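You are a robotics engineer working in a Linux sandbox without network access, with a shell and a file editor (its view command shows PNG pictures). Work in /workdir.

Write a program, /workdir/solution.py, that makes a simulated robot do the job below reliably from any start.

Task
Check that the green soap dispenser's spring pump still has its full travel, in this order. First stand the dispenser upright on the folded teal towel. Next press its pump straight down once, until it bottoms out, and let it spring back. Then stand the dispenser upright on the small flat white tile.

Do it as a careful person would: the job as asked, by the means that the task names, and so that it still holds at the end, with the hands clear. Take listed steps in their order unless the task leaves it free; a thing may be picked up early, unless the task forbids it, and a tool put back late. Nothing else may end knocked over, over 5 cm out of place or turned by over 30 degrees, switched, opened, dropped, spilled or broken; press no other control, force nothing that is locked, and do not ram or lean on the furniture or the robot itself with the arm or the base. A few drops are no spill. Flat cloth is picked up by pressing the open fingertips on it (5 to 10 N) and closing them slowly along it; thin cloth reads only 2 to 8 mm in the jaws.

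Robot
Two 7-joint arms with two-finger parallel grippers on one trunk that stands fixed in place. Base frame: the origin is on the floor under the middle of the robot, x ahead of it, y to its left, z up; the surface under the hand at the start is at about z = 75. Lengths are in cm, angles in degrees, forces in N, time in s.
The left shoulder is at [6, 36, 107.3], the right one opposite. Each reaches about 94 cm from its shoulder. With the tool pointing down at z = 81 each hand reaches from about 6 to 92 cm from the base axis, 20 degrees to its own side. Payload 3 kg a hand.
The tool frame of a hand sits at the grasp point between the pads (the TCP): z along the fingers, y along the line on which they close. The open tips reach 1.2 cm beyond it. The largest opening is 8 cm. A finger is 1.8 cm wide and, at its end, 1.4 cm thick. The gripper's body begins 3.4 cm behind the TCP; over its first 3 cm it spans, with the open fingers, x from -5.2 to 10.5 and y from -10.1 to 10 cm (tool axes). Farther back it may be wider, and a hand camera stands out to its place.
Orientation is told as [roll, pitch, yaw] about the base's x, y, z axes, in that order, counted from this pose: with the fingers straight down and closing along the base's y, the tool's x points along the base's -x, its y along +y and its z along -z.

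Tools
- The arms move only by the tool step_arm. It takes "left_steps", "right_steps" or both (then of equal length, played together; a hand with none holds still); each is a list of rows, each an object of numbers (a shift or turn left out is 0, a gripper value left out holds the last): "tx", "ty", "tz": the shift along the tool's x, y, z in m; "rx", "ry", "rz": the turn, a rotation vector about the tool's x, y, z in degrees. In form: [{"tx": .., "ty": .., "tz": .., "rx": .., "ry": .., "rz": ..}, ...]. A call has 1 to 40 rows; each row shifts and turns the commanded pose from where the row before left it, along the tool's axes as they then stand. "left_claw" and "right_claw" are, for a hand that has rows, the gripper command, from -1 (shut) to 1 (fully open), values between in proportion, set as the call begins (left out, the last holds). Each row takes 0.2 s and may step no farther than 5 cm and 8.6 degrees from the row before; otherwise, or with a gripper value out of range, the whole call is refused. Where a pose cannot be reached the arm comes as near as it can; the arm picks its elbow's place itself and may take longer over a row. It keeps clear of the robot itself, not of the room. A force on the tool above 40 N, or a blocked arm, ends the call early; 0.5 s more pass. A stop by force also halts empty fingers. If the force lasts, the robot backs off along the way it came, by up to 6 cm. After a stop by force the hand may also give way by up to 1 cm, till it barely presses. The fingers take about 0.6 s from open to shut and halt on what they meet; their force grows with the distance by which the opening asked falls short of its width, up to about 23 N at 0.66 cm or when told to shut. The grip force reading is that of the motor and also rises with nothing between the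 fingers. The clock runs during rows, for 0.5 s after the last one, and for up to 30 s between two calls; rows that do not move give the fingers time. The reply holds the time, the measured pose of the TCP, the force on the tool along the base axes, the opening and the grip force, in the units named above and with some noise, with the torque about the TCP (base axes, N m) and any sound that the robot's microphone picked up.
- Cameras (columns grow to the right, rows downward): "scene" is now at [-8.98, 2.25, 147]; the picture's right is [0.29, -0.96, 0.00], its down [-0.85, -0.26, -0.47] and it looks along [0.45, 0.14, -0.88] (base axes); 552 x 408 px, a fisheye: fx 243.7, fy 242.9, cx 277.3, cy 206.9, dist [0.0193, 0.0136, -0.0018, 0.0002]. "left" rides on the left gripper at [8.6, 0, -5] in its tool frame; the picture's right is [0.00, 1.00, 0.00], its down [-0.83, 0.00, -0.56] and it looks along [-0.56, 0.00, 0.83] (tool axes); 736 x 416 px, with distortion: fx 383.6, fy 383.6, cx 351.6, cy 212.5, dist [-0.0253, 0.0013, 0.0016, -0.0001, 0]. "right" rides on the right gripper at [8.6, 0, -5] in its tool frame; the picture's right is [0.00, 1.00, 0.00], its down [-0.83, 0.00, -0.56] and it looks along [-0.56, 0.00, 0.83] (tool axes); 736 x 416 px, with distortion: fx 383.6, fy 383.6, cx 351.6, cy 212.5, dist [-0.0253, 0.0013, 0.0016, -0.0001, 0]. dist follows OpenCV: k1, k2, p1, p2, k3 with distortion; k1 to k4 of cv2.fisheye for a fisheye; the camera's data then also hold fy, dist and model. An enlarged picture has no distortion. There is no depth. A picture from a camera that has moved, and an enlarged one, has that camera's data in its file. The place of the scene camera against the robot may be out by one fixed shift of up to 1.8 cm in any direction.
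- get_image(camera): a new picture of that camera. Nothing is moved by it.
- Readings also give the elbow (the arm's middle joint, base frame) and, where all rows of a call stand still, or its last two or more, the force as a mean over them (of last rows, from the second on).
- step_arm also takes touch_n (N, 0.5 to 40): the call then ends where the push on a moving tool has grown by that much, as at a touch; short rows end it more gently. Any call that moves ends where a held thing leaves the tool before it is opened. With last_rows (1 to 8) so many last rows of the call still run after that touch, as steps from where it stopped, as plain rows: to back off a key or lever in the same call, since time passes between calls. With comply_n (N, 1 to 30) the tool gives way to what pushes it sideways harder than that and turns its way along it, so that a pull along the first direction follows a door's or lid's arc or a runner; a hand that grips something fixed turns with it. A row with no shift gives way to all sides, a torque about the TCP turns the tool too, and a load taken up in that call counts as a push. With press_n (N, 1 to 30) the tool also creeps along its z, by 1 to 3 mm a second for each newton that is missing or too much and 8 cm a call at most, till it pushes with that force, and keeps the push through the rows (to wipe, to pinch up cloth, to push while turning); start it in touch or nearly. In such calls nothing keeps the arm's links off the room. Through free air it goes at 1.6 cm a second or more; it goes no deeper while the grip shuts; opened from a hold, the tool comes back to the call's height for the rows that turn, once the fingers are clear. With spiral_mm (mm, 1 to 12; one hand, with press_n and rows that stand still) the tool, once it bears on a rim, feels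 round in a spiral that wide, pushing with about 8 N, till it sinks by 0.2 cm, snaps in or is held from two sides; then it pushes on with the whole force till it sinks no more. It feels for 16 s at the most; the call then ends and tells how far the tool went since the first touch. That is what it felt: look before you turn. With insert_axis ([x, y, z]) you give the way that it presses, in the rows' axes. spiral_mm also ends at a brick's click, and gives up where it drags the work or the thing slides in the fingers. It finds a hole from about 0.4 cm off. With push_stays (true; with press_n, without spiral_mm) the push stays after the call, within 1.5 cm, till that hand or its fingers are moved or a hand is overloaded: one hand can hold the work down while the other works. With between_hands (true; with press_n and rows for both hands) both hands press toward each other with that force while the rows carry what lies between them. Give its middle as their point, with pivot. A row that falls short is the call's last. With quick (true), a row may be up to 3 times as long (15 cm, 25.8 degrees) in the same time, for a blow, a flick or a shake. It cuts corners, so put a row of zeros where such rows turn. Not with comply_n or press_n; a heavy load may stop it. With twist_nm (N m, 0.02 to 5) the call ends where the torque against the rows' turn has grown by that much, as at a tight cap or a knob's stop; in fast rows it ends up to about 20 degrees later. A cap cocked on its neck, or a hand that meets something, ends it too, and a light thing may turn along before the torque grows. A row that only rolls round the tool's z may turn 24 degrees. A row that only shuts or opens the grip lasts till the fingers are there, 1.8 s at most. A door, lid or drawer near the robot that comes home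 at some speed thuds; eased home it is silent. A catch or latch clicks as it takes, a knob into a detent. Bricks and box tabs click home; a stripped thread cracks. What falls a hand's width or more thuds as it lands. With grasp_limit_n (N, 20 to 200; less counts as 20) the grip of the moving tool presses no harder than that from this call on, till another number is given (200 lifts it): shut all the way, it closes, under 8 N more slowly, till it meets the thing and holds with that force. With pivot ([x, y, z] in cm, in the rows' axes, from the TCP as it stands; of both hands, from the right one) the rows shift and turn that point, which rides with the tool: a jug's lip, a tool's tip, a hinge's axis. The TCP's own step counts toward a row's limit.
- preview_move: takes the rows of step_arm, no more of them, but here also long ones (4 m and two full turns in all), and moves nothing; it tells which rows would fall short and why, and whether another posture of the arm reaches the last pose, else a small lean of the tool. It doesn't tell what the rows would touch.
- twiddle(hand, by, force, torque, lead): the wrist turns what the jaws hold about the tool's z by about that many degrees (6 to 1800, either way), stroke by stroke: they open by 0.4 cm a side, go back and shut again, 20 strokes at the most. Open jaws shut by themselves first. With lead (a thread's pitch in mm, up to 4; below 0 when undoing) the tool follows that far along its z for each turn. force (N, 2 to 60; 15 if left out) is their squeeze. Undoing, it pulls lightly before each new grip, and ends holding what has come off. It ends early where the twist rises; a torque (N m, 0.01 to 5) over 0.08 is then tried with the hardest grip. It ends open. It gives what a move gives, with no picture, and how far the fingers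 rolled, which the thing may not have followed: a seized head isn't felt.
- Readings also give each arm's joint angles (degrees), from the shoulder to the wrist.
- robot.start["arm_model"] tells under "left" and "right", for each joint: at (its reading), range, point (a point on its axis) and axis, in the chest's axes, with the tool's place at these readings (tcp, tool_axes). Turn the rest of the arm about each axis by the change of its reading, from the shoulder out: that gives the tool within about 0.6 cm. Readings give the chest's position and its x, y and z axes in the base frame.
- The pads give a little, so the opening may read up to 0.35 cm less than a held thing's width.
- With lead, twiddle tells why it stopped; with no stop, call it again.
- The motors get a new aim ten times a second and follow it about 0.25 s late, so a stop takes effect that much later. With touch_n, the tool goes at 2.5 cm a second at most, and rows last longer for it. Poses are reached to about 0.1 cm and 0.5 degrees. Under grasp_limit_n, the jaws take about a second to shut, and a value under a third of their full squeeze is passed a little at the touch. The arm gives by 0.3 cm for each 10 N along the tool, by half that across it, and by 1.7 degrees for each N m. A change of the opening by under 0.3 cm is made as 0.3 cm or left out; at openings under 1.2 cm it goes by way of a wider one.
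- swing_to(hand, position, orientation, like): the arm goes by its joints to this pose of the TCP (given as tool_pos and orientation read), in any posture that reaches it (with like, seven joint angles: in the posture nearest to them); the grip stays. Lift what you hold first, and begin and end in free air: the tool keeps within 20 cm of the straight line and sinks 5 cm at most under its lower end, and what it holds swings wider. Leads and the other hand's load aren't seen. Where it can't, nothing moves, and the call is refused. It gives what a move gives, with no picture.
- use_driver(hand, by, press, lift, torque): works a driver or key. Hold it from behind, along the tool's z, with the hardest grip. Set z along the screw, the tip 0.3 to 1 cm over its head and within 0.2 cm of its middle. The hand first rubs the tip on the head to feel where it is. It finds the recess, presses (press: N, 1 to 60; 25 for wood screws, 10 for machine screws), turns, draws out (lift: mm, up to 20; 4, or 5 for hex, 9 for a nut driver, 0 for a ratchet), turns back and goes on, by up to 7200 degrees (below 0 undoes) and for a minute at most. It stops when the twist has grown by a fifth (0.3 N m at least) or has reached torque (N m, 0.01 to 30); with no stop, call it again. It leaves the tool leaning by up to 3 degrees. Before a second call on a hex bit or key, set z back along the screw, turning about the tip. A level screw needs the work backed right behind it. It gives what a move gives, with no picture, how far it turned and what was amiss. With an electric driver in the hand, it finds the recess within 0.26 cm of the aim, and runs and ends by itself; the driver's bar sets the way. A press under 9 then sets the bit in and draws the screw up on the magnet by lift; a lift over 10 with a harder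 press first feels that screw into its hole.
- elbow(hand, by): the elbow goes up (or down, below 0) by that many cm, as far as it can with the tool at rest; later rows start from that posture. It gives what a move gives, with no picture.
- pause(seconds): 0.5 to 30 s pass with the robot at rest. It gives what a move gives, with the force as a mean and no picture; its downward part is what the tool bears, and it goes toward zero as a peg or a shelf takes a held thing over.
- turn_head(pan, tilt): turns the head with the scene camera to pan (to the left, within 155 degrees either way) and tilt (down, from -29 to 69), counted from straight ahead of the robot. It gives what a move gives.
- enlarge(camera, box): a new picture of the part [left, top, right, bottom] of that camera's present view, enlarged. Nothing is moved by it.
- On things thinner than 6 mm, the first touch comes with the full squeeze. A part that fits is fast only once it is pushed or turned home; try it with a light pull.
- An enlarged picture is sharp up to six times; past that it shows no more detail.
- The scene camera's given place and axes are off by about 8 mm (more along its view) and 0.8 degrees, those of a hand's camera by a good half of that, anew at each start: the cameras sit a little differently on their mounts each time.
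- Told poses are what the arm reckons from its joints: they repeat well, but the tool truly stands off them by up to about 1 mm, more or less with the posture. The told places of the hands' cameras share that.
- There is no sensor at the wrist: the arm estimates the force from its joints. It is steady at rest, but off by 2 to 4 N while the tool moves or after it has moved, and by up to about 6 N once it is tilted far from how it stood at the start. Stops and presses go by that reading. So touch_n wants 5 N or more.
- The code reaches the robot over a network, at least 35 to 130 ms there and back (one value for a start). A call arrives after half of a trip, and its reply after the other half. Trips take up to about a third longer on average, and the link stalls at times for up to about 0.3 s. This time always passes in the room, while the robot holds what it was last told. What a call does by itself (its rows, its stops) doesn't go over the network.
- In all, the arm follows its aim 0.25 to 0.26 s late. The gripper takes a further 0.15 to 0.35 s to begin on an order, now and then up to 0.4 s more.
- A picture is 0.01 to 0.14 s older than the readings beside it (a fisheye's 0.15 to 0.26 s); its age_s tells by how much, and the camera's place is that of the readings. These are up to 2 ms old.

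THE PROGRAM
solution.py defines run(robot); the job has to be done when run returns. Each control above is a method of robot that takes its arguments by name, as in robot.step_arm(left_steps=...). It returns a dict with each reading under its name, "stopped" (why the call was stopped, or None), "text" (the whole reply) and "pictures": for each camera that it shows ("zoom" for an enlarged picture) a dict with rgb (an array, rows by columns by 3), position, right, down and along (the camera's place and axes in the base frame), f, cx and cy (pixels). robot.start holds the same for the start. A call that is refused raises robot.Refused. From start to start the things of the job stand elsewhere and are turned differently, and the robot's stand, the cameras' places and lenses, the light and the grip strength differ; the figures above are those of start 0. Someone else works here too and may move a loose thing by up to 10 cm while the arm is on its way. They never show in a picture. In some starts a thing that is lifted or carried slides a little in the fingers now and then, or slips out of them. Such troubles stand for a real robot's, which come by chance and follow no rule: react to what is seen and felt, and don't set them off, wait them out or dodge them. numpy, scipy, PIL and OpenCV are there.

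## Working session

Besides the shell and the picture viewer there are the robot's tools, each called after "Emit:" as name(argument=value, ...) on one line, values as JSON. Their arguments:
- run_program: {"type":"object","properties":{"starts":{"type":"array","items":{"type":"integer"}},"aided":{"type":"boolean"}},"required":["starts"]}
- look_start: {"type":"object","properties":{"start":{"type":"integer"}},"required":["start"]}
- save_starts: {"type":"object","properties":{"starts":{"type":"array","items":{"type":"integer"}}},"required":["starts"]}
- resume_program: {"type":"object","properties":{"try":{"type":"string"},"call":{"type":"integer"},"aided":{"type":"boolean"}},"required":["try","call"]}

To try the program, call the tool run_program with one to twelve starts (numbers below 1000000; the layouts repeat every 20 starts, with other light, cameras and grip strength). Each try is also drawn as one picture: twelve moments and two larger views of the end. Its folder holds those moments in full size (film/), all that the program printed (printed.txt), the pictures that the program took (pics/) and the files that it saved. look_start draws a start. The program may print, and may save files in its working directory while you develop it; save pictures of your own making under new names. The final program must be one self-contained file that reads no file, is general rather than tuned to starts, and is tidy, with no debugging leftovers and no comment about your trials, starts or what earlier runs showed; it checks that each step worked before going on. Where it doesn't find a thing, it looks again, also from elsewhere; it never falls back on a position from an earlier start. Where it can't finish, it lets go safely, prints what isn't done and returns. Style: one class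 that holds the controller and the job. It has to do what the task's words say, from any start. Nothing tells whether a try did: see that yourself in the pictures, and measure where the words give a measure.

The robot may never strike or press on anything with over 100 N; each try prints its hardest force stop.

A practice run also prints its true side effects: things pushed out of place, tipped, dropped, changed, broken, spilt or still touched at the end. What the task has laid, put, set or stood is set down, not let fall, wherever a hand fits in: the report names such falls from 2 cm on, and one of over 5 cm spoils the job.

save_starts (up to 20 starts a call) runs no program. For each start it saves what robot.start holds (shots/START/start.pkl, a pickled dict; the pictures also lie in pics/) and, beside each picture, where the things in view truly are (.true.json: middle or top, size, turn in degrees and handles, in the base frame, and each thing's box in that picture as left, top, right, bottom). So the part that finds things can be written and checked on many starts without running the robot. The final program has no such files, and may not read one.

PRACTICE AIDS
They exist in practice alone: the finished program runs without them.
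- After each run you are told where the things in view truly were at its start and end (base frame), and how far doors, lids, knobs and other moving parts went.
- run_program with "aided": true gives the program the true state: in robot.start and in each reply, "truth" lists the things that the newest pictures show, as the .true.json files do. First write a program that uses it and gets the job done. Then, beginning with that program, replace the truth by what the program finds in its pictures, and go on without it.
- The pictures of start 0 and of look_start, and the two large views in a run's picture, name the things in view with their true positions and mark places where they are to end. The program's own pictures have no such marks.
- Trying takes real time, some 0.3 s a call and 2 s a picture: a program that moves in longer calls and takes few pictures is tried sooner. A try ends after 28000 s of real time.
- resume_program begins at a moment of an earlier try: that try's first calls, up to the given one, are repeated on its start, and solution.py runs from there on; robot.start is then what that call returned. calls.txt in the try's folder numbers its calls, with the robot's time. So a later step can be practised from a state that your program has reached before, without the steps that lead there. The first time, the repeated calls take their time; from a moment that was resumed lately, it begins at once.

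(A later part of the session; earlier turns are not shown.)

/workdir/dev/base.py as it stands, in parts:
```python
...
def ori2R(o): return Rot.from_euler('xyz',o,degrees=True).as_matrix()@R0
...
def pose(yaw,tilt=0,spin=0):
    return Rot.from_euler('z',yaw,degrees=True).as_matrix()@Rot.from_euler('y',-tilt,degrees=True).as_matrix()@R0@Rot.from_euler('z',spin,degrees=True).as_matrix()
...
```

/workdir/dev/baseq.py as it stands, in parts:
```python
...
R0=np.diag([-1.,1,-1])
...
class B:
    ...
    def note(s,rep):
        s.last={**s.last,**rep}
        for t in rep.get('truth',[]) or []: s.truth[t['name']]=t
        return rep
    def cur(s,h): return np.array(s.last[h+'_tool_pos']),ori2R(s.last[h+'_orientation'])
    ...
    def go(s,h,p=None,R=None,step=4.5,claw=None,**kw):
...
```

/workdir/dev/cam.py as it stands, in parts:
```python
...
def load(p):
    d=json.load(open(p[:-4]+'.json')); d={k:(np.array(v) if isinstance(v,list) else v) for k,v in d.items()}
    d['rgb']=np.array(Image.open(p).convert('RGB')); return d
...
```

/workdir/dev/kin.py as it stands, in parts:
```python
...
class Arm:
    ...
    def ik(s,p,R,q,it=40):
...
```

View /tmp/m.png

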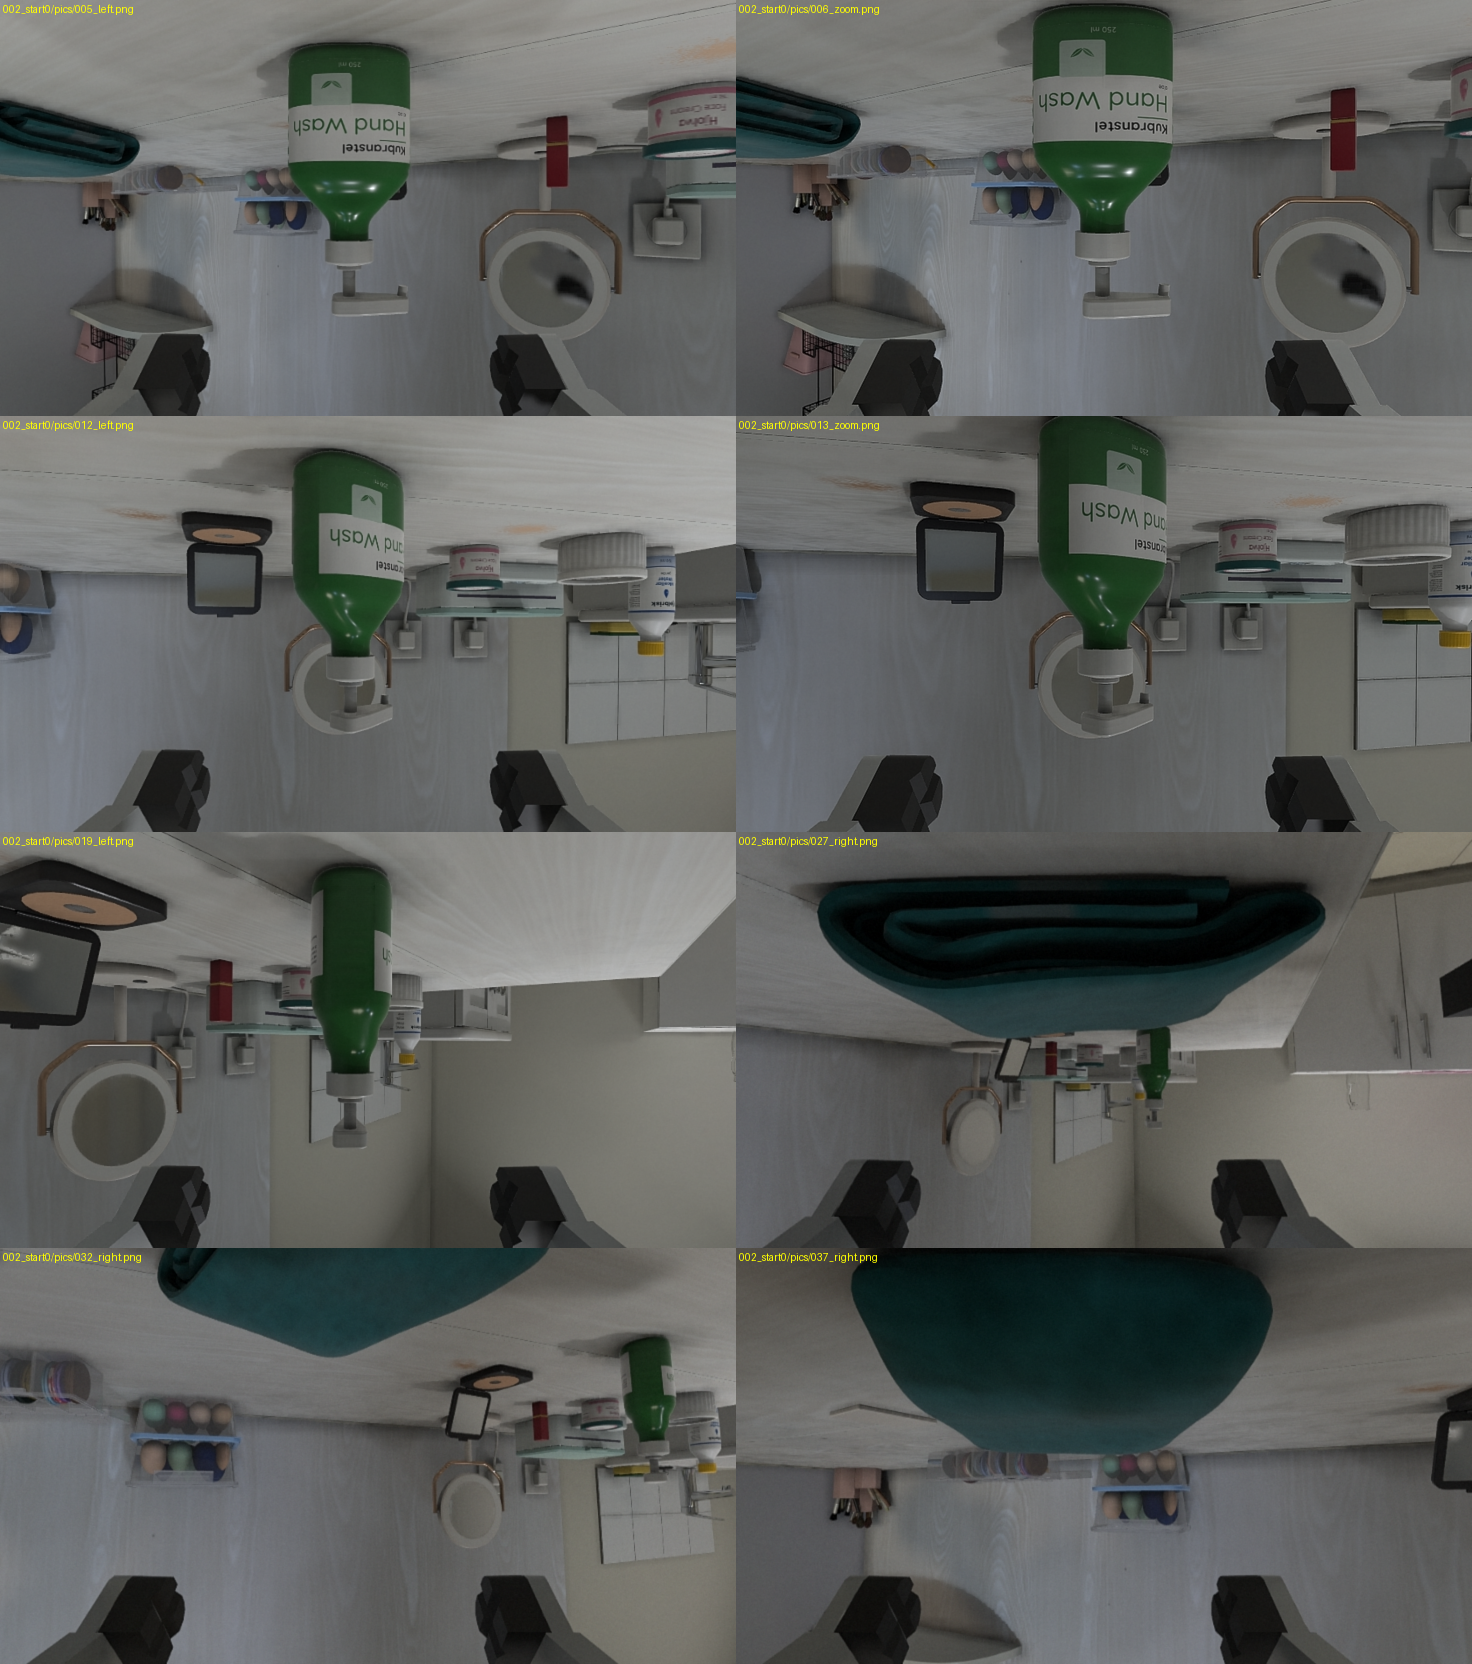

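View /tmp/m2.png

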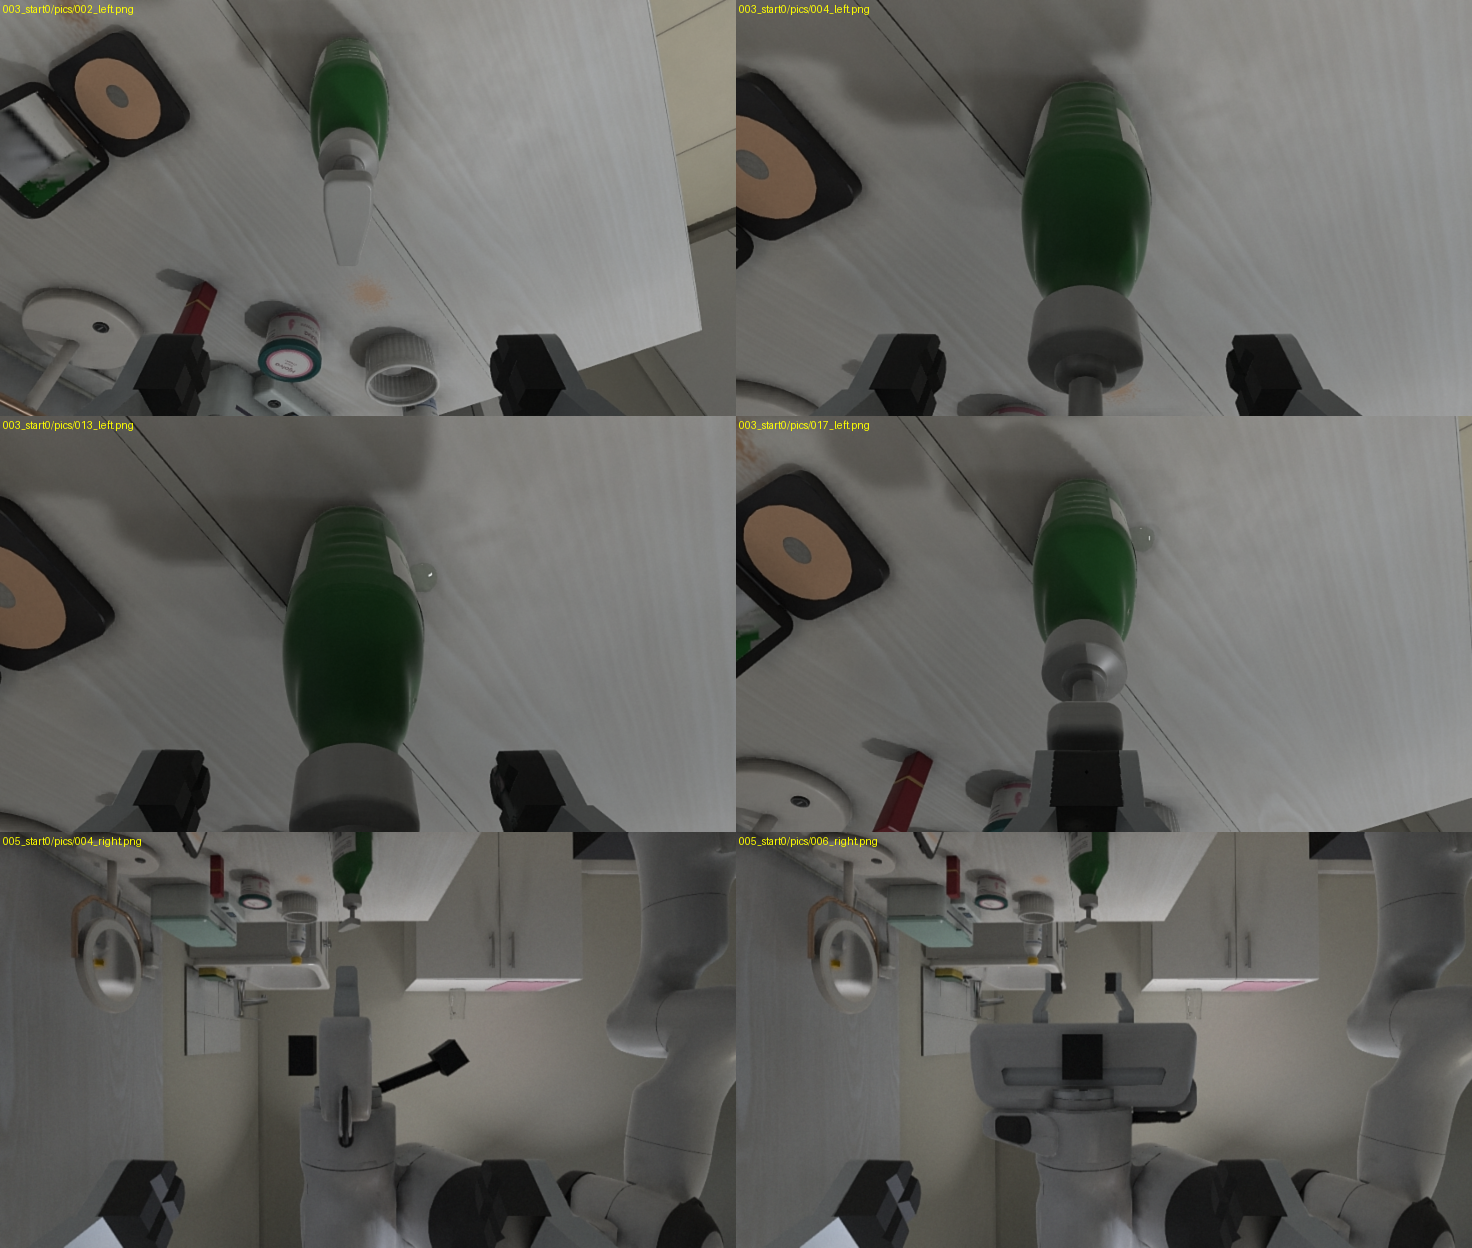

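```bash
cd /workdir; cat > /tmp/map.py <<'E'
import sys; sys.path.insert(0,'dev')
from base import *; from kin import *
S=pickle.load(open('shots/0/start.pkl','rb'))
print(S['arm_model']['right']['range'], S['arm_model']['left']['range'])
print(np.round(S['arm_model']['right']['point'],1).tolist())
for s in range(0,20,3):
    T=pickle.load(open(f'shots/{s}/start.pkl','rb')); p=T['pictures']['right']; R=ori2R(T['right_orientation'])
    print(s,T['chest position'],T['right_tool_pos'],T['left_tool_pos'],np.round(R.T@(np.array(p['position'])-T['right_tool_pos']),2),np.round(R.T@p['along'],3),round(p['f'],1),round(p['cx']),round(p['cy']),p['rgb'].shape)
A=Arm(S['arm_model']['right'],np.array(S['chest position']))
ds=np.arange(-180,180,15)
for az in (0,40):
  print('az',az,' '.join('%3d'%d for d in ds))
  for r in (35,42,50,58,66,74,80,85,89):
    p=np.array([6+r*np.cos(np.radians(az)),-36+r*np.sin(np.radians(az)),90])
    R=np.array([pose(az+d,47,180) for d in ds]); best=np.full(len(ds),-1.);q7=np.zeros(len(ds))
    for s7 in (-170,-45,80):
        q0=np.tile(np.radians([az,20,0,110,0,60,s7]),(len(ds),1))
        q,e,m,P=A.ik(np.tile(p,(len(ds),1)),R,q0,60)
        ok=(e<.3)&(P[:,3,2]>100)&(m>best); best[ok]=m[ok]; q7[ok]=np.degrees(q[ok,6])
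    print('r',r,' ',' '.join('%3d'%b if b>=0 else '  .' for b in best))
    if r==66: print('  q7 ',' '.join('%3d'%(b/10) for b in q7))
E
python3 /tmp/map.py
```

```text
[[-164.0, 164.0], [-99.0, 99.0], [-164.0, 164.0], [6.0, 174.0], [-164.0, 164.0], [-33.0, 179.0], [-209.0, 119.0]] [[-164.0, 164.0], [-99.0, 99.0], [-164.0, 164.0], [6.0, 174.0], [-164.0, 164.0], [-33.0, 179.0], [-209.0, 119.0]]
[[6.0, -36.0, 0.0], [6.0, -36.0, 0.0], [11.5, -34.8, 31.1], [19.3, -32.4, 29.6], [56.8, -20.9, 31.2], [56.8, -20.9, 31.2], [65.2, -18.3, 20.5]]
0 [0.01, 0.01, 107.31] [65.19, -18.27, 117.76] [46.22, 26.66, 118.73] [ 8.6   0.   -5.04] [-0.563 -0.001  0.826] 383.6 352 212 (416, 736, 3)
3 [0.0, 0.0, 107.3] [51.89, -23.15, 115.68] [50.68, 23.09, 118.58] [ 8.61  0.   -5.01] [-0.563 -0.001  0.826] 383.6 352 212 (416, 736, 3)
6 [0.01, -0.0, 107.29] [56.72, -37.01, 116.33] [54.15, 14.21, 113.27] [ 8.63  0.   -5.04] [-0.563 -0.002  0.827] 383.6 352 212 (416, 736, 3)
9 [0.01, 0.01, 107.3] [44.32, -33.61, 119.9] [61.31, 20.15, 119.25] [ 8.61 -0.03 -5.04] [-0.562  0.     0.827] 383.6 352 212 (416, 736, 3)
12 [0.01, -0.01, 107.29] [45.47, -26.88, 110.83] [55.45, 13.18, 118.44] [ 8.58  0.01 -5.01] [-0.563  0.001  0.826] 383.6 352 212 (416, 736, 3)
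15 [0.01, 0.01, 107.3] [59.79, -31.53, 112.73] [56.11, 17.66, 113.22] [ 8.63 -0.03 -5.03] [-0.562 -0.     0.827] 383.6 352 212 (416, 736, 3)
18 [-0.01, -0.02, 107.29] [63.48, -17.46, 120.2] [48.14, 31.01, 114.39] [ 8.59  0.   -5.02] [-0.563 -0.001  0.827] 383.6 352 212 (416, 736, 3)
az 0 -180 -165 -150 -135 -120 -105 -90 -75 -60 -45 -30 -15   0  15  30  45  60  75  90 105 120 135 150 165
r 35    42  41  39  35  30  25  19  13   8   5   5   6   5   6  10   5   8  13  19  25  30  35  39  41
r 42    57  56  53  49  43  37  31  25  20  17  17  16   .  16  17  17  20  25  31  37  43  49  53  56
r 50    65  65  67  67  60  52  45  38  33  30  31  21  20  27  34  30  33  38  45  52  60  67  67  65
r 58    49  50  53  58  63  68  61  53  48  44  45  30  25  32  44  44  48  53  61  68  62  58  53  50
r 66     .   .   .  37  47  55  61  66  63  59  52  43  33  42  51  59  61  64  61  54  47  37   .   .
  q7    0   0   0  -3  -4  -4  -5  -5  -5  -5  -5  -5  -7   5   5   5   5   5   5   4   4   3   0   0
r 74     .   .   .   .   .  33  46  53  58  61  52  40  35  38  46  49  52  53  45  33   .   .   .   .
r 80     .   .   .   .   .   .   .  39  47  51  53  41  33  36  34  40  44  39   .   .   .   .   .   .
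r 85     .   .   .   .   .   .   .   .  33  41  43  43  39  31  23  31  33   .   .   .   .   .   .   .
r 89     .   .   .   .   .   .   .   .   .  25  33  34  32  23  12  17   .   .   .   .   .   .   .   .
az 40 -180 -165 -150 -135 -120 -105 -90 -75 -60 -45 -30 -15   0  15  30  45  60  75  90 105 120 135 150 165
r 35    42  41  39  35  30  25  19  13   8   5   5   6   5   6  10   5   8  13  19  25  30  35  39  41
r 42    57  56  53  49  43  37  31  25  20  17  17  16   .  16  17  17  20  25  31  37  43  49  53  56
r 50    65  65  67  67  60  52  45  38  33  30  30  21  20  28  34  30  33  38  45  52  60  67  67  65
r 58    49  50  53  58  63  68  61  53  48  44  45  31  25  32  44  44  48  53  61  68  63  58  53  50
r 66     .   .   .  37  47  55  61  66  63  59  52  43  33  42  51  59  61  64  61  55  47  37   .   .
  q7    0   0   0  -3  -4  -4  -5  -5  -5  -5  -5  -5  -7   5   5   5   5   5   5   4   4   3   0   0
r 74     .   .   .   .   .  33  46  53  58  61  52  40  35  38  46  49  52  53  45  33   .   .   .   .
r 80     .   .   .   .   .   .   .  39  47  51  53  41  33  36  34  40  44  39   .   .   .   .   .   .
r 85     .   .   .   .   .   .   .   .  33  41  43  43  39  31  23  31  33   .   .   .   .   .   .   .
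r 89     .   .   .   .   .   .   .   .   .  25  33  34  32  23  12  17   .   .   .   .   .   .   .   .
```

```bash
cd /workdir; cat dev/baseq.py > solution.py; cat >> solution.py <<'E'
import time
def lean(az,tilt):
    a=np.radians(az); return np.radians(tilt)*np.array([np.sin(a),-np.cos(a),0])
def RR(v,tw): return Rot.from_rotvec(v).as_matrix()@Rot.from_euler('z',tw,degrees=True).as_matrix()@R0
def run(robot):
    b=B(robot); f=open('out.txt','w')
    b.go('left',[40,55,118],pose(0)); b.go('right',[50,-36,115],pose(0))
    p0,Ra=b.cur('right')
    def chain(keys):
        rows=[]
        for (pa,va,ta),(pb,vb,tb) in zip(keys,keys[1:]):
            n=int(max(1,np.ceil(abs(tb-ta)/20),np.ceil(np.degrees(np.linalg.norm(vb-va))/20)))
            for i in range(n):
                s0,s1=i/n,(i+1)/n
                A=RR(va+(vb-va)*s0,ta+(tb-ta)*s0);Bm=RR(va+(vb-va)*s1,ta+(tb-ta)*s1)
                d=A.T@(pb-pa)/n/100; w=Rot.from_matrix(A.T@Bm).as_rotvec(degrees=True)
                rows.append(dict(zip(('tx','ty','tz','rx','ry','rz'),map(float,[*d,*w]))))
        return rows
    assert np.allclose(RR(lean(30,47),210),pose(30,47,180))
    ds=np.arange(-180,180,30); az=25
    t0=time.time()
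    for sgn in (1,-1):
      print('dir',sgn,' '.join('%4d'%d for d in ds),file=f)
      for r in (38,48,60,72,82,89):
        p=np.array([6+r*np.cos(np.radians(az)),-36+r*np.sin(np.radians(az)),88]); o=[]
        for d in ds:
            tw=az+d+180 if sgn>0 else az+d-180
            v=lean(az+d,47)
            rep=robot.preview_move(right_steps=chain([(p0,np.zeros(3),0),(p+[0,0,18],v,tw),(p,v,tw)]))
            ok='every row is in reach' in rep['text']
            o.append('  ok' if ok else '   .')
            if not ok and r==60 and d in (0,90): print(rep['text'][:600])
        print('r',r,' '.join(o),file=f,flush=True)
    print(time.time()-t0, b.note(robot.pause(seconds=.5))['t'])
E
```

```text
(no output)
```

Emit:
run_program(starts=[1], aided=true)

```text
start 1: the program ran to its end; ended at 23 s after 147 calls; force stops 0; side effects: none; picture: runs/009_start1/film.png
truly, at the start (base frame, cm): soap dispenser middle [47.3, 23.5, 81.8], turned 70.0 degrees; folded hand towel middle [74.9, -10.4, 77.7], turned 107.0 degrees; soap dispenser pump middle [47.0, 22.6, 90.8], slid to -0.0 (shut 0.0, open 1.3); swatch tile middle [51.6, -11.8, 75.3], turned -53.0 degrees; powder compact lid middle [68.0, 21.2, 79.9], turned to 110.0 degrees (shut 0.0, open 125.0); powder compact middle [62.4, 22.0, 75.6], turned -98.0 degrees
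truly, at the end (base frame, cm): soap dispenser middle [47.3, 23.5, 81.8], turned 70.0 degrees; folded hand towel middle [74.9, -10.4, 77.7], turned 107.0 degrees; soap dispenser pump middle [47.0, 22.6, 90.8], slid to -0.0 (shut 0.0, open 1.3); swatch tile middle [51.6, -11.8, 75.3], turned -53.0 degrees; lid middle [70.0, 68.5, 87.7], turned -78.0 degrees
truly, parts that move: soap dispenser pump slides from 0 (shut) to 13 (open) mm: -0 at the start, -0 to -0 on the way, -0 at the end; powder compact lid turns from 0 (shut) to 125 (open) degrees: 110 at the start, 110 to 110 on the way, 110 at the end
right hand would fall short: row 12 (row 12: joint 6 at its end (1 is at the shoulder); short by 0.8 cm and 0.0 degrees; another posture of the arm reaches the last pose)
right hand would fall short: row 14, 15, 16 (row 14: joint 2, 7 at its end (1 is at the shoulder); short by 0.7 cm and 7.0 degrees; another posture of the arm reaches the last pose)
46.188698053359985 23.4
```

```bash
cd /workdir; cat runs/009_start1/out.txt
```

```text
dir 1 -180 -150 -120  -90  -60  -30    0   30   60   90  120  150
r 38   ok   ok   ok   ok   ok   ok   ok    .    .    .    .    .
r 48   ok   ok   ok   ok   ok   ok   ok   ok    .    .    .    .
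r 60   ok   ok   ok   ok   ok   ok    .   ok    .    .    .    .
r 72    .    .    .   ok   ok   ok   ok   ok    .    .    .    .
r 82    .    .    .    .   ok   ok   ok   ok    .    .    .    .
r 89    .    .    .    .    .   ok   ok   ok    .    .    .    .
dir -1 -180 -150 -120  -90  -60  -30    0   30   60   90  120  150
r 38    .    .    .    .    .    .   ok   ok   ok   ok   ok   ok
r 48    .    .    .    .    .    .   ok   ok   ok   ok   ok   ok
r 60    .    .    .    .    .    .   ok   ok   ok   ok   ok   ok
r 72    .    .    .    .    .    .    .   ok   ok   ok    .    .
r 82    .    .    .    .    .    .    .   ok   ok    .    .    .
r 89    .    .    .    .    .    .    .   ok    .    .    .    .
```

```bash
cd /workdir; cat dev/baseq.py > solution.py; cat >> solution.py <<'E'
def lean(az,tilt):
    a=np.radians(az); return np.radians(tilt)*np.array([np.sin(a),-np.cos(a),0])
def RR(v,tw): return Rot.from_rotvec(v).as_matrix()@Rot.from_euler('z',tw,degrees=True).as_matrix()@R0
def run(robot):
    b=B(robot); L=[]; T=b.truth
    SH={'left':np.array([6,36.]),'right':np.array([6,-36.])}
    D,TW,TI='soap dispenser','folded hand towel','swatch tile'
    def C(n): return np.array(T[n]['centre'])
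    def snap(h,tag,box=None):
        rep=b.note(robot.get_image(camera=h) if box is None else robot.enlarge(camera=h,box=box))
        pic=dict(rep['pictures'][h if box is None else 'zoom'])
        L.append(dict(tag=tag,hand=h,pic=pic,p=b.last[h+'_tool_pos'],o=b.last[h+'_orientation'],w=b.last[h+'_width'],truth=dict(T)))
    def both(pl,pr,R):
        a=b.rows(*b.cur('left'),np.array(pl,float),R); c=b.rows(*b.cur('right'),np.array(pr,float),R)
        n=max(len(a),len(c)); a+=[{'tx':0.}]*(n-len(a)); c+=[{'tx':0.}]*(n-len(c))
        b.note(robot.step_arm(left_steps=a,right_steps=c))
    both([58,12,116],[58,-38,116],pose(0,-12)); snap('left','s1'); snap('right','s1')
    both([44,30,118],[44,-22,118],pose(0,-12)); snap('left','s2'); snap('right','s2')
    b.go('right',[40,-50,118],pose(0))
    def over(h,xy,z,d,back):
        rad=np.degrees(np.arctan2(*(xy-SH[h])[::-1])); s=1 if h=='right' else -1
        az=rad-s*d; u=np.array([np.cos(np.radians(az)),np.sin(np.radians(az))])
        R=pose(az,47,180); p=np.array([*(xy-back*u),z])
        b.go(h,(b.cur(h)[0]+p)/2*[1,1,0]+[0,0,114],RR(lean(az,20),(az+s*180)/2))
        b.go(h,p*[1,1,0]+[0,0,110],R); b.go(h,p,R); return p,R
    p,R=over('left',C(D)[:2],98.8,45,2.5); snap('left','hover')
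    b.go('left',np.array([*C(D)[:2],87.75])-6.3*R[:,2],R); snap('left','pre')
    b.go('left',p+[0,0,14],R); b.go('left',[40,50,118],pose(-80))
    p,R=over('right',C(TI)[:2],95,45,12); snap('right','tile')
    pickle.dump(L,open('data.pkl','wb'))
E
```

```text
(no output)
```

Emit:
run_program(starts=[100,101,102,103,104,105,106,107,108,109], aided=true)

```text
start 100: the program ran to its end; ended at 25 s after 19 calls; force stops 0; side effects: none; picture: runs/010_start100/film.png
truly, at the start (base frame, cm): soap dispenser middle [59.6, 35.9, 81.8], turned -123.0 degrees; folded hand towel middle [53.6, -5.0, 77.7], turned 156.0 degrees; soap dispenser pump middle [60.2, 36.7, 90.8], slid to -0.0 (shut 0.0, open 1.3); swatch tile middle [60.5, -31.8, 75.3], turned 8.0 degrees; powder compact lid middle [80.6, 25.9, 79.9], turned to 110.0 degrees (shut 0.0, open 125.0); powder compact middle [75.0, 26.7, 75.6], turned -98.0 degrees
truly, at the end (base frame, cm): soap dispenser middle [59.6, 35.9, 81.8], turned -123.0 degrees; folded hand towel middle [53.6, -5.0, 77.7], turned 156.0 degrees; soap dispenser pump middle [60.2, 36.7, 90.8], slid to -0.0 (shut 0.0, open 1.3); swatch tile middle [60.5, -31.8, 75.3], turned 8.0 degrees
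truly, parts that move: soap dispenser pump slides from 0 (shut) to 13 (open) mm: -0 at the start, -0 to -0 on the way, -0 at the end; powder compact lid turns from 0 (shut) to 125 (open) degrees: 110 at the start, 110 to 110 on the way, 110 at the end; top left desk drawer slides from 0 (shut) to 380 (open) mm: 0 at the start, 0 to 0 on the way, 0 at the end

start 101: the program ran to its end; ended at 30 s after 19 calls; force stops 0; side effects: none; picture: runs/010_start101/film.png
truly, at the start (base frame, cm): soap dispenser middle [47.3, 23.5, 81.8], turned 70.0 degrees; folded hand towel middle [74.9, -10.4, 77.7], turned 107.0 degrees; soap dispenser pump middle [47.0, 22.6, 90.8], slid to -0.0 (shut 0.0, open 1.3); swatch tile middle [51.6, -11.8, 75.3], turned -53.0 degrees; powder compact lid middle [68.0, 21.2, 79.9], turned to 110.0 degrees (shut 0.0, open 125.0); locking flap middle [96.3, -26.8, 89.3], turned to -0.0 degrees (shut 0.0, open 100.0); powder compact middle [62.4, 22.0, 75.6], turned -98.0 degrees; lipstick cap middle [80.0, 36.0, 80.1], turned -89.0 degrees; lid middle [75.5, 46.5, 79.8], turned -70.0 degrees; tub lid middle [102.8, -26.8, 90.4], turned -90.0 degrees; oval makeup sponge middle [100.3, -23.7, 85.5]
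truly, at the end (base frame, cm): soap dispenser middle [47.3, 23.5, 81.8], turned 70.0 degrees; folded hand towel middle [74.9, -10.4, 77.7], turned 107.0 degrees; soap dispenser pump middle [47.0, 22.6, 90.8], slid to -0.0 (shut 0.0, open 1.3); swatch tile middle [51.6, -11.8, 75.3], turned -53.0 degrees; powder compact middle [62.4, 22.0, 75.6], turned -98.0 degrees; powder compact lid middle [68.0, 21.2, 79.9], turned to 110.0 degrees (shut 0.0, open 125.0)
truly, parts that move: soap dispenser pump slides from 0 (shut) to 13 (open) mm: -0 at the start, -0 to -0 on the way, -0 at the end; powder compact lid turns from 0 (shut) to 125 (open) degrees: 110 at the start, 110 to 110 on the way, 110 at the end; locking flap turns from 0 (shut) to 100 (open) degrees: -0 at the start, -0 to -0 on the way, -0 at the end; top left desk drawer slides from 0 (shut) to 380 (open) mm: 0 at the start, 0 to 0 on the way, 0 at the end

start 102: the program ran to its end; ended at 27 s after 19 calls; force stops 0; side effects: none; picture: runs/010_start102/film.png
truly, at the start (base frame, cm): soap dispenser middle [60.3, 44.2, 81.8], turned 15.0 degrees; folded hand towel middle [64.3, 7.8, 77.7], turned -62.0 degrees; soap dispenser pump middle [59.4, 43.9, 90.8], slid to -0.0 (shut 0.0, open 1.3); swatch tile middle [45.5, -20.0, 75.3], turned 27.0 degrees
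truly, at the end (base frame, cm): soap dispenser middle [60.3, 44.2, 81.8], turned 15.0 degrees; folded hand towel middle [64.3, 7.8, 77.7], turned -62.0 degrees; soap dispenser pump middle [59.4, 43.9, 90.8], slid to -0.0 (shut 0.0, open 1.3); swatch tile middle [45.5, -20.0, 75.3], turned 27.0 degrees
truly, parts that move: soap dispenser pump slides from 0 (shut) to 13 (open) mm: -0 at the start, -0 to -0 on the way, -0 at the end; powder compact lid turns from 0 (shut) to 125 (open) degrees: 110 at the start, 110 to 110 on the way, 110 at the end; top left desk drawer slides from 0 (shut) to 380 (open) mm: 0 at the start, 0 to 0 on the way, 0 at the end; mirror head turns from 0 (shut) to 50 (open) degrees: 0 at the start, 0 to 0 on the way, 0 at the end; mirror light button slides from 0 (shut) to 2 (open) mm: -0 at the start, -0 to -0 on the way, -0 at the end

start 103: the program ran to its end; ended at 27 s after 19 calls; force stops 0; side effects: none; picture: runs/010_start103/film.png
truly, at the start (base frame, cm): soap dispenser middle [73.4, 21.8, 81.8], turned 26.0 degrees; folded hand towel middle [82.9, -10.5, 77.7], turned 68.0 degrees; soap dispenser pump middle [72.5, 21.4, 90.8], slid to -0.0 (shut 0.0, open 1.3); swatch tile middle [70.9, -36.5, 75.3], turned 138.0 degrees
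truly, at the end (base frame, cm): soap dispenser middle [73.4, 21.8, 81.8], turned 26.0 degrees; folded hand towel middle [82.9, -10.5, 77.7], turned 68.0 degrees; soap dispenser pump middle [72.5, 21.4, 90.8], slid to -0.0 (shut 0.0, open 1.3); swatch tile middle [70.9, -36.5, 75.3], turned 138.0 degrees; stained powder puff middle [93.1, -39.3, 77.9]; puff case middle [95.4, -51.2, 77.9], turned -82.0 degrees
truly, parts that move: soap dispenser pump slides from 0 (shut) to 13 (open) mm: -0 at the start, -0 to -0 on the way, -0 at the end; powder compact lid turns from 0 (shut) to 125 (open) degrees: 110.1 at the start, 110.1 to 110.1 on the way, 110.1 at the end; mirror head turns from 0 (shut) to 50 (open) degrees: 0 at the start, 0 to 0 on the way, 0 at the end; mirror light button slides from 0 (shut) to 2 (open) mm: -0 at the start, -0 to -0 on the way, -0 at the end; top left desk drawer slides from 0 (shut) to 380 (open) mm: 0 at the start, 0 to 0 on the way, 0 at the end

start 104: the program ran to its end; ended at 30 s after 19 calls; force stops 0; side effects: none; picture: runs/010_start104/film.png
truly, at the start (base frame, cm): soap dispenser middle [47.0, 0.7, 81.8], turned -110.0 degrees; folded hand towel middle [65.1, -20.6, 77.7], turned 108.0 degrees; soap dispenser pump middle [47.3, 1.6, 90.8], slid to -0.0 (shut 0.0, open 1.3); swatch tile middle [45.1, -55.0, 75.3], turned 8.0 degrees; powder compact lid middle [80.6, 18.5, 79.9], turned to 110.0 degrees (shut 0.0, open 125.0); powder compact middle [75.0, 19.3, 75.6], turned -98.0 degrees
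truly, at the end (base frame, cm): soap dispenser middle [47.0, 0.7, 81.8], turned -110.0 degrees; folded hand towel middle [65.1, -20.6, 77.7], turned 108.0 degrees; soap dispenser pump middle [47.3, 1.6, 90.8], slid to -0.0 (shut 0.0, open 1.3); swatch tile middle [45.1, -55.0, 75.3], turned 8.0 degrees
truly, parts that move: soap dispenser pump slides from 0 (shut) to 13 (open) mm: -0 at the start, -0 to -0 on the way, -0 at the end; powder compact lid turns from 0 (shut) to 125 (open) degrees: 110 at the start, 110 to 110 on the way, 110 at the end

start 105: the program ran to its end; ended at 29 s after 19 calls; force stops 0; side effects: none; picture: runs/010_start105/film.png
truly, at the start (base frame, cm): soap dispenser middle [68.5, 30.9, 81.8], turned 141.0 degrees; folded hand towel middle [65.9, -0.7, 77.7], turned 12.0 degrees; soap dispenser pump middle [69.3, 30.3, 90.8], slid to -0.0 (shut 0.0, open 1.3); swatch tile middle [49.6, -38.7, 75.3], turned -50.0 degrees
truly, at the end (base frame, cm): soap dispenser middle [68.5, 30.9, 81.8], turned 141.0 degrees; folded hand towel middle [65.9, -0.7, 77.7], turned 12.0 degrees; soap dispenser pump middle [69.3, 30.3, 90.8], slid to -0.0 (shut 0.0, open 1.3); swatch tile middle [49.6, -38.7, 75.3], turned -50.0 degrees
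truly, parts that move: soap dispenser pump slides from 0 (shut) to 13 (open) mm: -0 at the start, -0 to -0 on the way, -0 at the end; powder compact lid turns from 0 (shut) to 125 (open) degrees: 110 at the start, 110 to 110 on the way, 110 at the end; mirror head turns from 0 (shut) to 50 (open) degrees: 0 at the start, 0 to 0 on the way, 0 at the end; mirror light button slides from 0 (shut) to 2 (open) mm: -0 at the start, -0 to -0 on the way, -0 at the end; top left desk drawer slides from 0 (shut) to 380 (open) mm: 0 at the start, 0 to 0 on the way, 0 at the end

start 106: the program ran to its end; ended at 26 s after 19 calls; force stops 0; side effects: none; picture: runs/010_start106/film.png
truly, at the start (base frame, cm): soap dispenser middle [73.3, 3.1, 81.8], turned 25.0 degrees; folded hand towel middle [65.7, -20.4, 77.7], turned 40.0 degrees; soap dispenser pump middle [72.4, 2.7, 90.8], slid to -0.0 (shut 0.0, open 1.3); swatch tile middle [59.1, -48.1, 75.3], turned 162.0 degrees
truly, at the end (base frame, cm): soap dispenser middle [73.3, 3.1, 81.8], turned 25.0 degrees; folded hand towel middle [65.7, -20.4, 77.7], turned 40.0 degrees; soap dispenser pump middle [72.4, 2.7, 90.8], slid to -0.0 (shut 0.0, open 1.3); swatch tile middle [59.1, -48.1, 75.3], turned 162.0 degrees; stained powder puff middle [88.1, -34.3, 77.9]; powder puff middle [88.2, -35.5, 77.8]; powder puff middle [88.7, -38.8, 77.7]; powder puff middle [88.8, -36.3, 77.9]; powder puff middle [89.0, -37.1, 78.0]; powder puff middle [89.1, -41.3, 77.7]; powder puff middle [89.3, -39.6, 77.6]; powder puff middle [89.5, -40.4, 78.0]; powder puff middle [89.4, -43.4, 77.7]; powder puff middle [90.1, -42.5, 77.8]; powder puff middle [90.0, -45.7, 77.7]; powder puff middle [90.6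, -44.8, 77.9]
truly, parts that move: soap dispenser pump slides from 0 (shut) to 13 (open) mm: -0 at the start, -0 to -0 on the way, -0 at the end; powder compact lid turns from 0 (shut) to 125 (open) degrees: 110 at the start, 110 to 110 on the way, 110 at the end

start 107: the program ran to its end; ended at 27 s after 19 calls; force stops 0; side effects: none; picture: runs/010_start107/film.png
truly, at the start (base frame, cm): soap dispenser middle [65.0, 25.2, 81.8], turned 115.0 degrees; folded hand towel middle [59.1, -13.7, 77.7], turned -41.0 degrees; soap dispenser pump middle [65.4, 24.3, 90.8], slid to -0.0 (shut 0.0, open 1.3); swatch tile middle [61.0, -44.9, 75.3], turned 38.0 degrees; powder compact lid middle [80.6, 19.0, 79.9], turned to 110.0 degrees (shut 0.0, open 125.0)
truly, at the end (base frame, cm): soap dispenser middle [65.0, 25.2, 81.8], turned 115.0 degrees; folded hand towel middle [59.1, -13.7, 77.7], turned -41.0 degrees; soap dispenser pump middle [65.4, 24.3, 90.8], slid to -0.0 (shut 0.0, open 1.3); swatch tile middle [61.0, -44.9, 75.3], turned 38.0 degrees; stained powder puff middle [88.1, -34.3, 77.9]; powder puff middle [88.2, -35.5, 77.8]; powder puff middle [88.8, -36.3, 77.9]; powder puff middle [88.7, -38.8, 77.7]; powder puff middle [89.0, -37.1, 78.0]; powder puff middle [89.3, -39.6, 77.6]; powder puff middle [89.1, -41.3, 77.7]; powder puff middle [89.5, -40.4, 78.0]; powder puff middle [89.4, -43.4, 77.7]; powder puff middle [90.1, -42.5, 77.8]; powder puff middle [90.0, -45.7, 77.7]; powder puff middle [90.6, -44.8, 77.9]
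truly, parts that move: soap dispenser pump slides from 0 (shut) to 13 (open) mm: -0 at the start, -0 to -0 on the way, -0 at the end; powder compact lid turns from 0 (shut) to 125 (open) degrees: 110 at the start, 110 to 110 on the way, 110 at the end; mirror head turns from 0 (shut) to 50 (open) degrees: 0 at the start, 0 to 0 on the way, 0 at the end; mirror light button slides from 0 (shut) to 2 (open) mm: -0 at the start, -0 to -0 on the way, -0 at the end

start 108: the program ran to its end; ended at 27 s after 19 calls; force stops 0; side effects: none; picture: runs/010_start108/film.png
truly, at the start (base frame, cm): soap dispenser middle [66.9, 8.2, 81.8], turned -73.0 degrees; folded hand towel middle [57.4, -15.7, 77.7], turned 7.0 degrees; soap dispenser pump middle [66.6, 9.1, 90.8], slid to -0.0 (shut 0.0, open 1.3); swatch tile middle [53.6, -41.4, 75.3], turned 31.0 degrees; powder compact lid middle [80.6, 19.6, 79.9], turned to 110.0 degrees (shut 0.0, open 125.0); powder compact middle [75.0, 20.4, 75.6], turned -98.0 degrees
truly, at the end (base frame, cm): soap dispenser middle [66.9, 8.2, 81.8], turned -73.0 degrees; folded hand towel middle [57.4, -15.7, 77.7], turned 7.0 degrees; soap dispenser pump middle [66.6, 9.1, 90.8], slid to -0.0 (shut 0.0, open 1.3); swatch tile middle [53.6, -41.4, 75.3], turned 31.0 degrees
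truly, parts that move: soap dispenser pump slides from 0 (shut) to 13 (open) mm: -0 at the start, -0 to -0 on the way, -0 at the end; powder compact lid turns from 0 (shut) to 125 (open) degrees: 110 at the start, 110 to 110 on the way, 110 at the end

start 109: the program ran to its end; ended at 25 s after 19 calls; force stops 0; side effects: none; picture: runs/010_start109/film.png
truly, at the start (base frame, cm): soap dispenser middle [50.5, 9.4, 81.8], turned 167.0 degrees; folded hand towel middle [74.2, -1.2, 77.7], turned -68.0 degrees; soap dispenser pump middle [51.5, 9.2, 90.8], slid to -0.0 (shut 0.0, open 1.3); swatch tile middle [49.8, -51.4, 75.3], turned -152.0 degrees; powder compact lid middle [72.7, 26.2, 79.9], turned to 110.0 degrees (shut 0.0, open 125.0)
truly, at the end (base frame, cm): soap dispenser middle [50.5, 9.4, 81.8], turned 167.0 degrees; folded hand towel middle [74.2, -1.2, 77.7], turned -68.0 degrees; soap dispenser pump middle [51.5, 9.2, 90.8], slid to -0.0 (shut 0.0, open 1.3); swatch tile middle [49.8, -51.4, 75.3], turned -152.0 degrees
truly, parts that move: soap dispenser pump slides from 0 (shut) to 13 (open) mm: -0 at the start, -0 to -0 on the way, -0 at the end; powder compact lid turns from 0 (shut) to 125 (open) degrees: 110 at the start, 110 to 110 on the way, 110 at the end
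```

```bash
cd /workdir; ls runs/010_start100/pics | grep png | tr '\n' ' '; python3 - <<'E'
import pickle
from PIL import Image
ims=[]
for s in (100,103,104,109):
    L=pickle.load(open(f'runs/010_start{s}/data.pkl','rb'))
    for k in (3,6):
        ims.append(Image.fromarray(L[k]['pic']['rgb']))
M=Image.new('RGB',(736*2,416*4))
for k,i in enumerate(ims): M.paste(i,(736*(k%2),416*(k//2)))
M.save('/tmp/m.png')
E
```

```text
000_left.png 000_right.png 000_scene.png 002_left.png 003_right.png 006_left.png 007_right.png 013_left.png 015_left.png 023_right.png 
```

View /tmp/m.png

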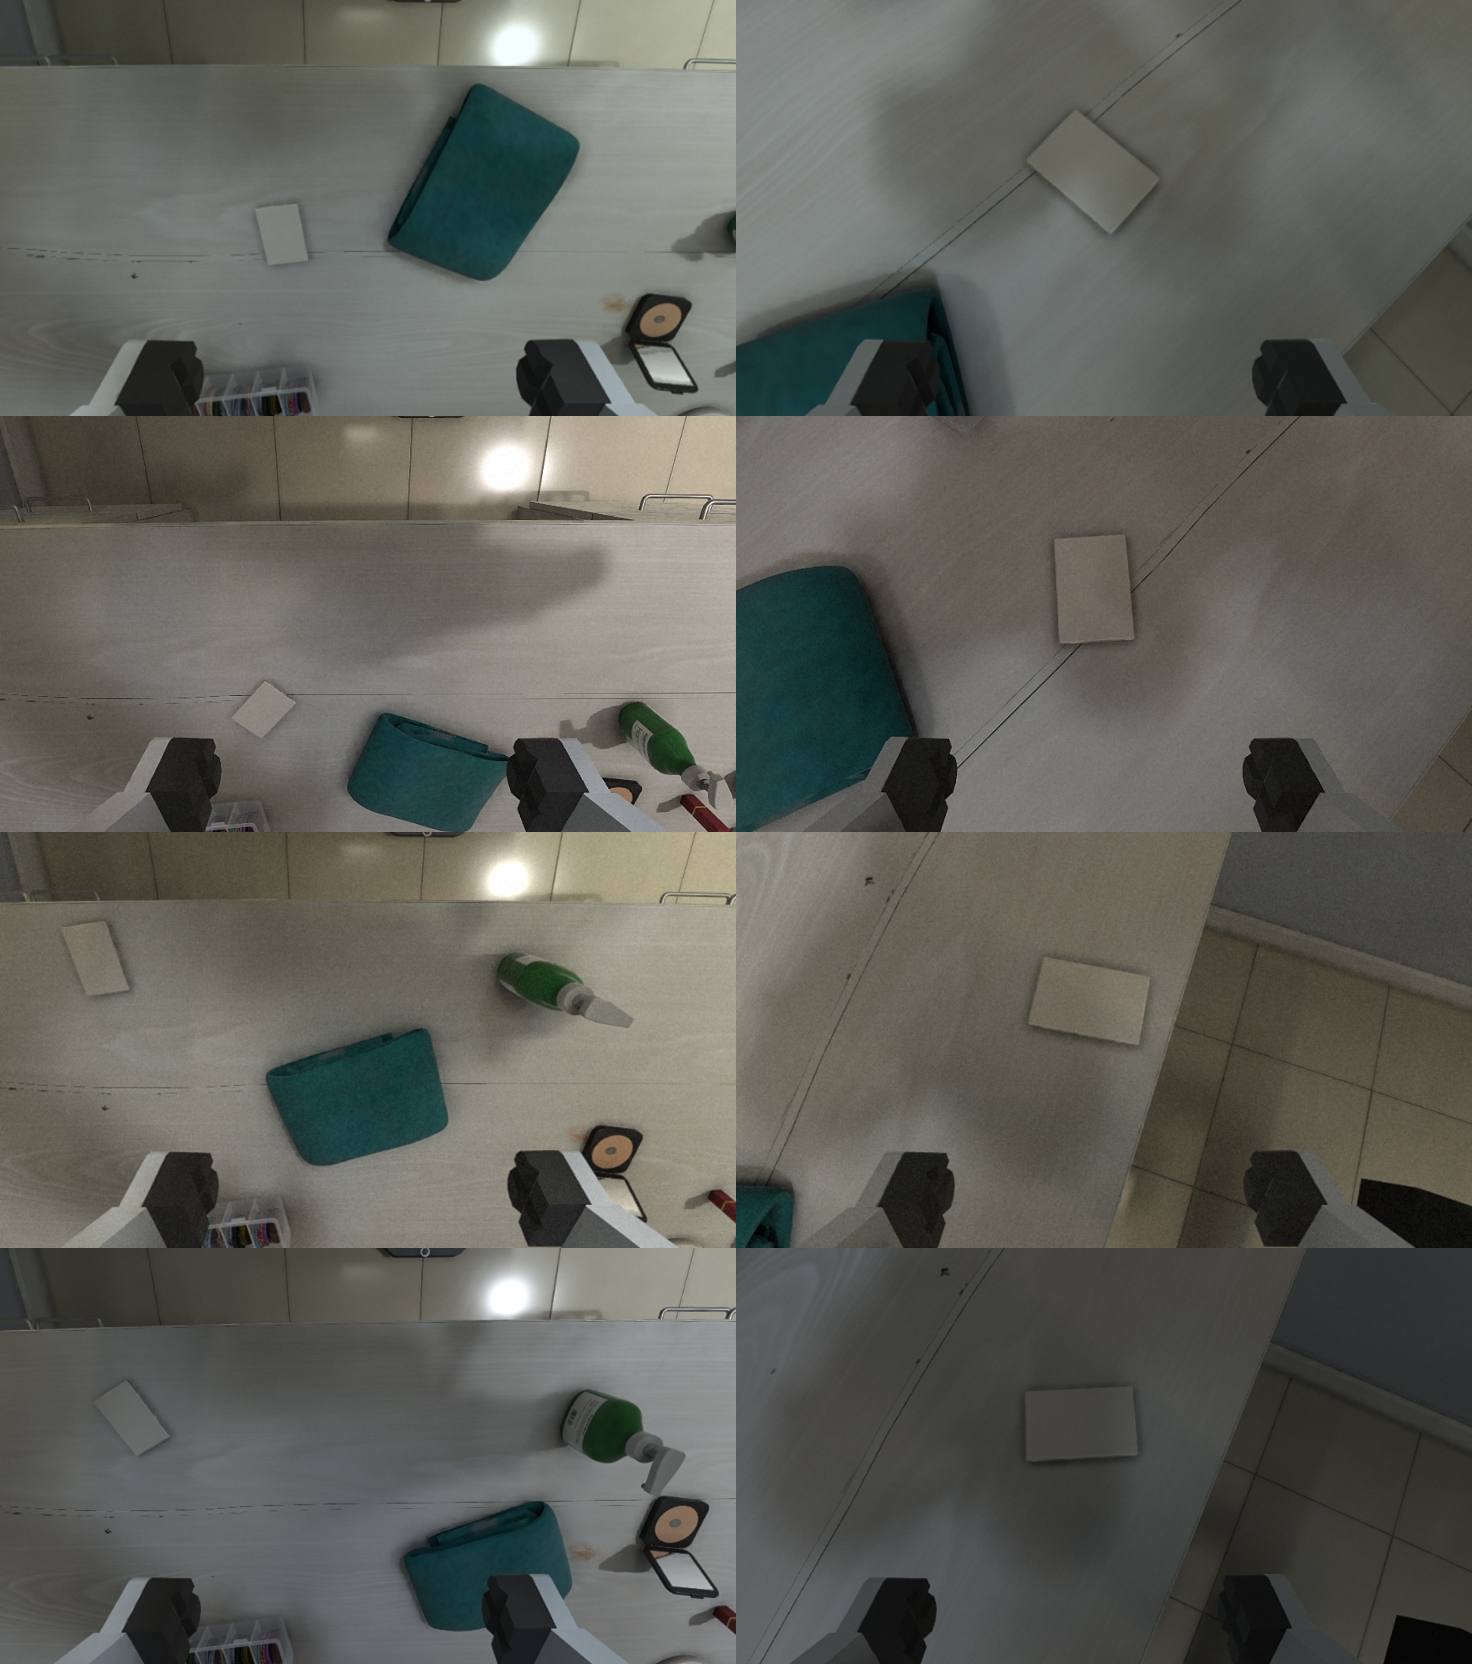

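```bash
cd /workdir; python3 - <<'E'
import pickle
from PIL import Image
ims=[]
for s,ks in ((100,(2,0)),(101,(4,5)),(104,(4,5)),(109,(4,5))):
    L=pickle.load(open(f'runs/010_start{s}/data.pkl','rb'))
    for k in ks:
        ims.append(Image.fromarray(L[k]['pic']['rgb']))
M=Image.new('RGB',(736*2,416*4))
for k,i in enumerate(ims): M.paste(i,(736*(k%2),416*(k//2)))
M.save('/tmp/m.png')
print({k:v for k,v in L[0]['pic'].items() if k!='rgb'})
E
```

```text
{'position': array([ 50.68,  12.02, 122.65]), 'right': array([ 1.3e-03,  1.0e+00, -1.0e-04]), 'down': array([ 0.926 , -0.0011,  0.3776]), 'along': array([ 3.776e-01, -6.000e-04, -9.260e-01]), 'f': 383.6, 'cx': 351.6, 'cy': 212.5, 'fy': 383.6, 'dist': array([-0.0253,  0.0013,  0.0016, -0.0001,  0.    ]), 'model': 'radial', 'age_s': 0.023}
```

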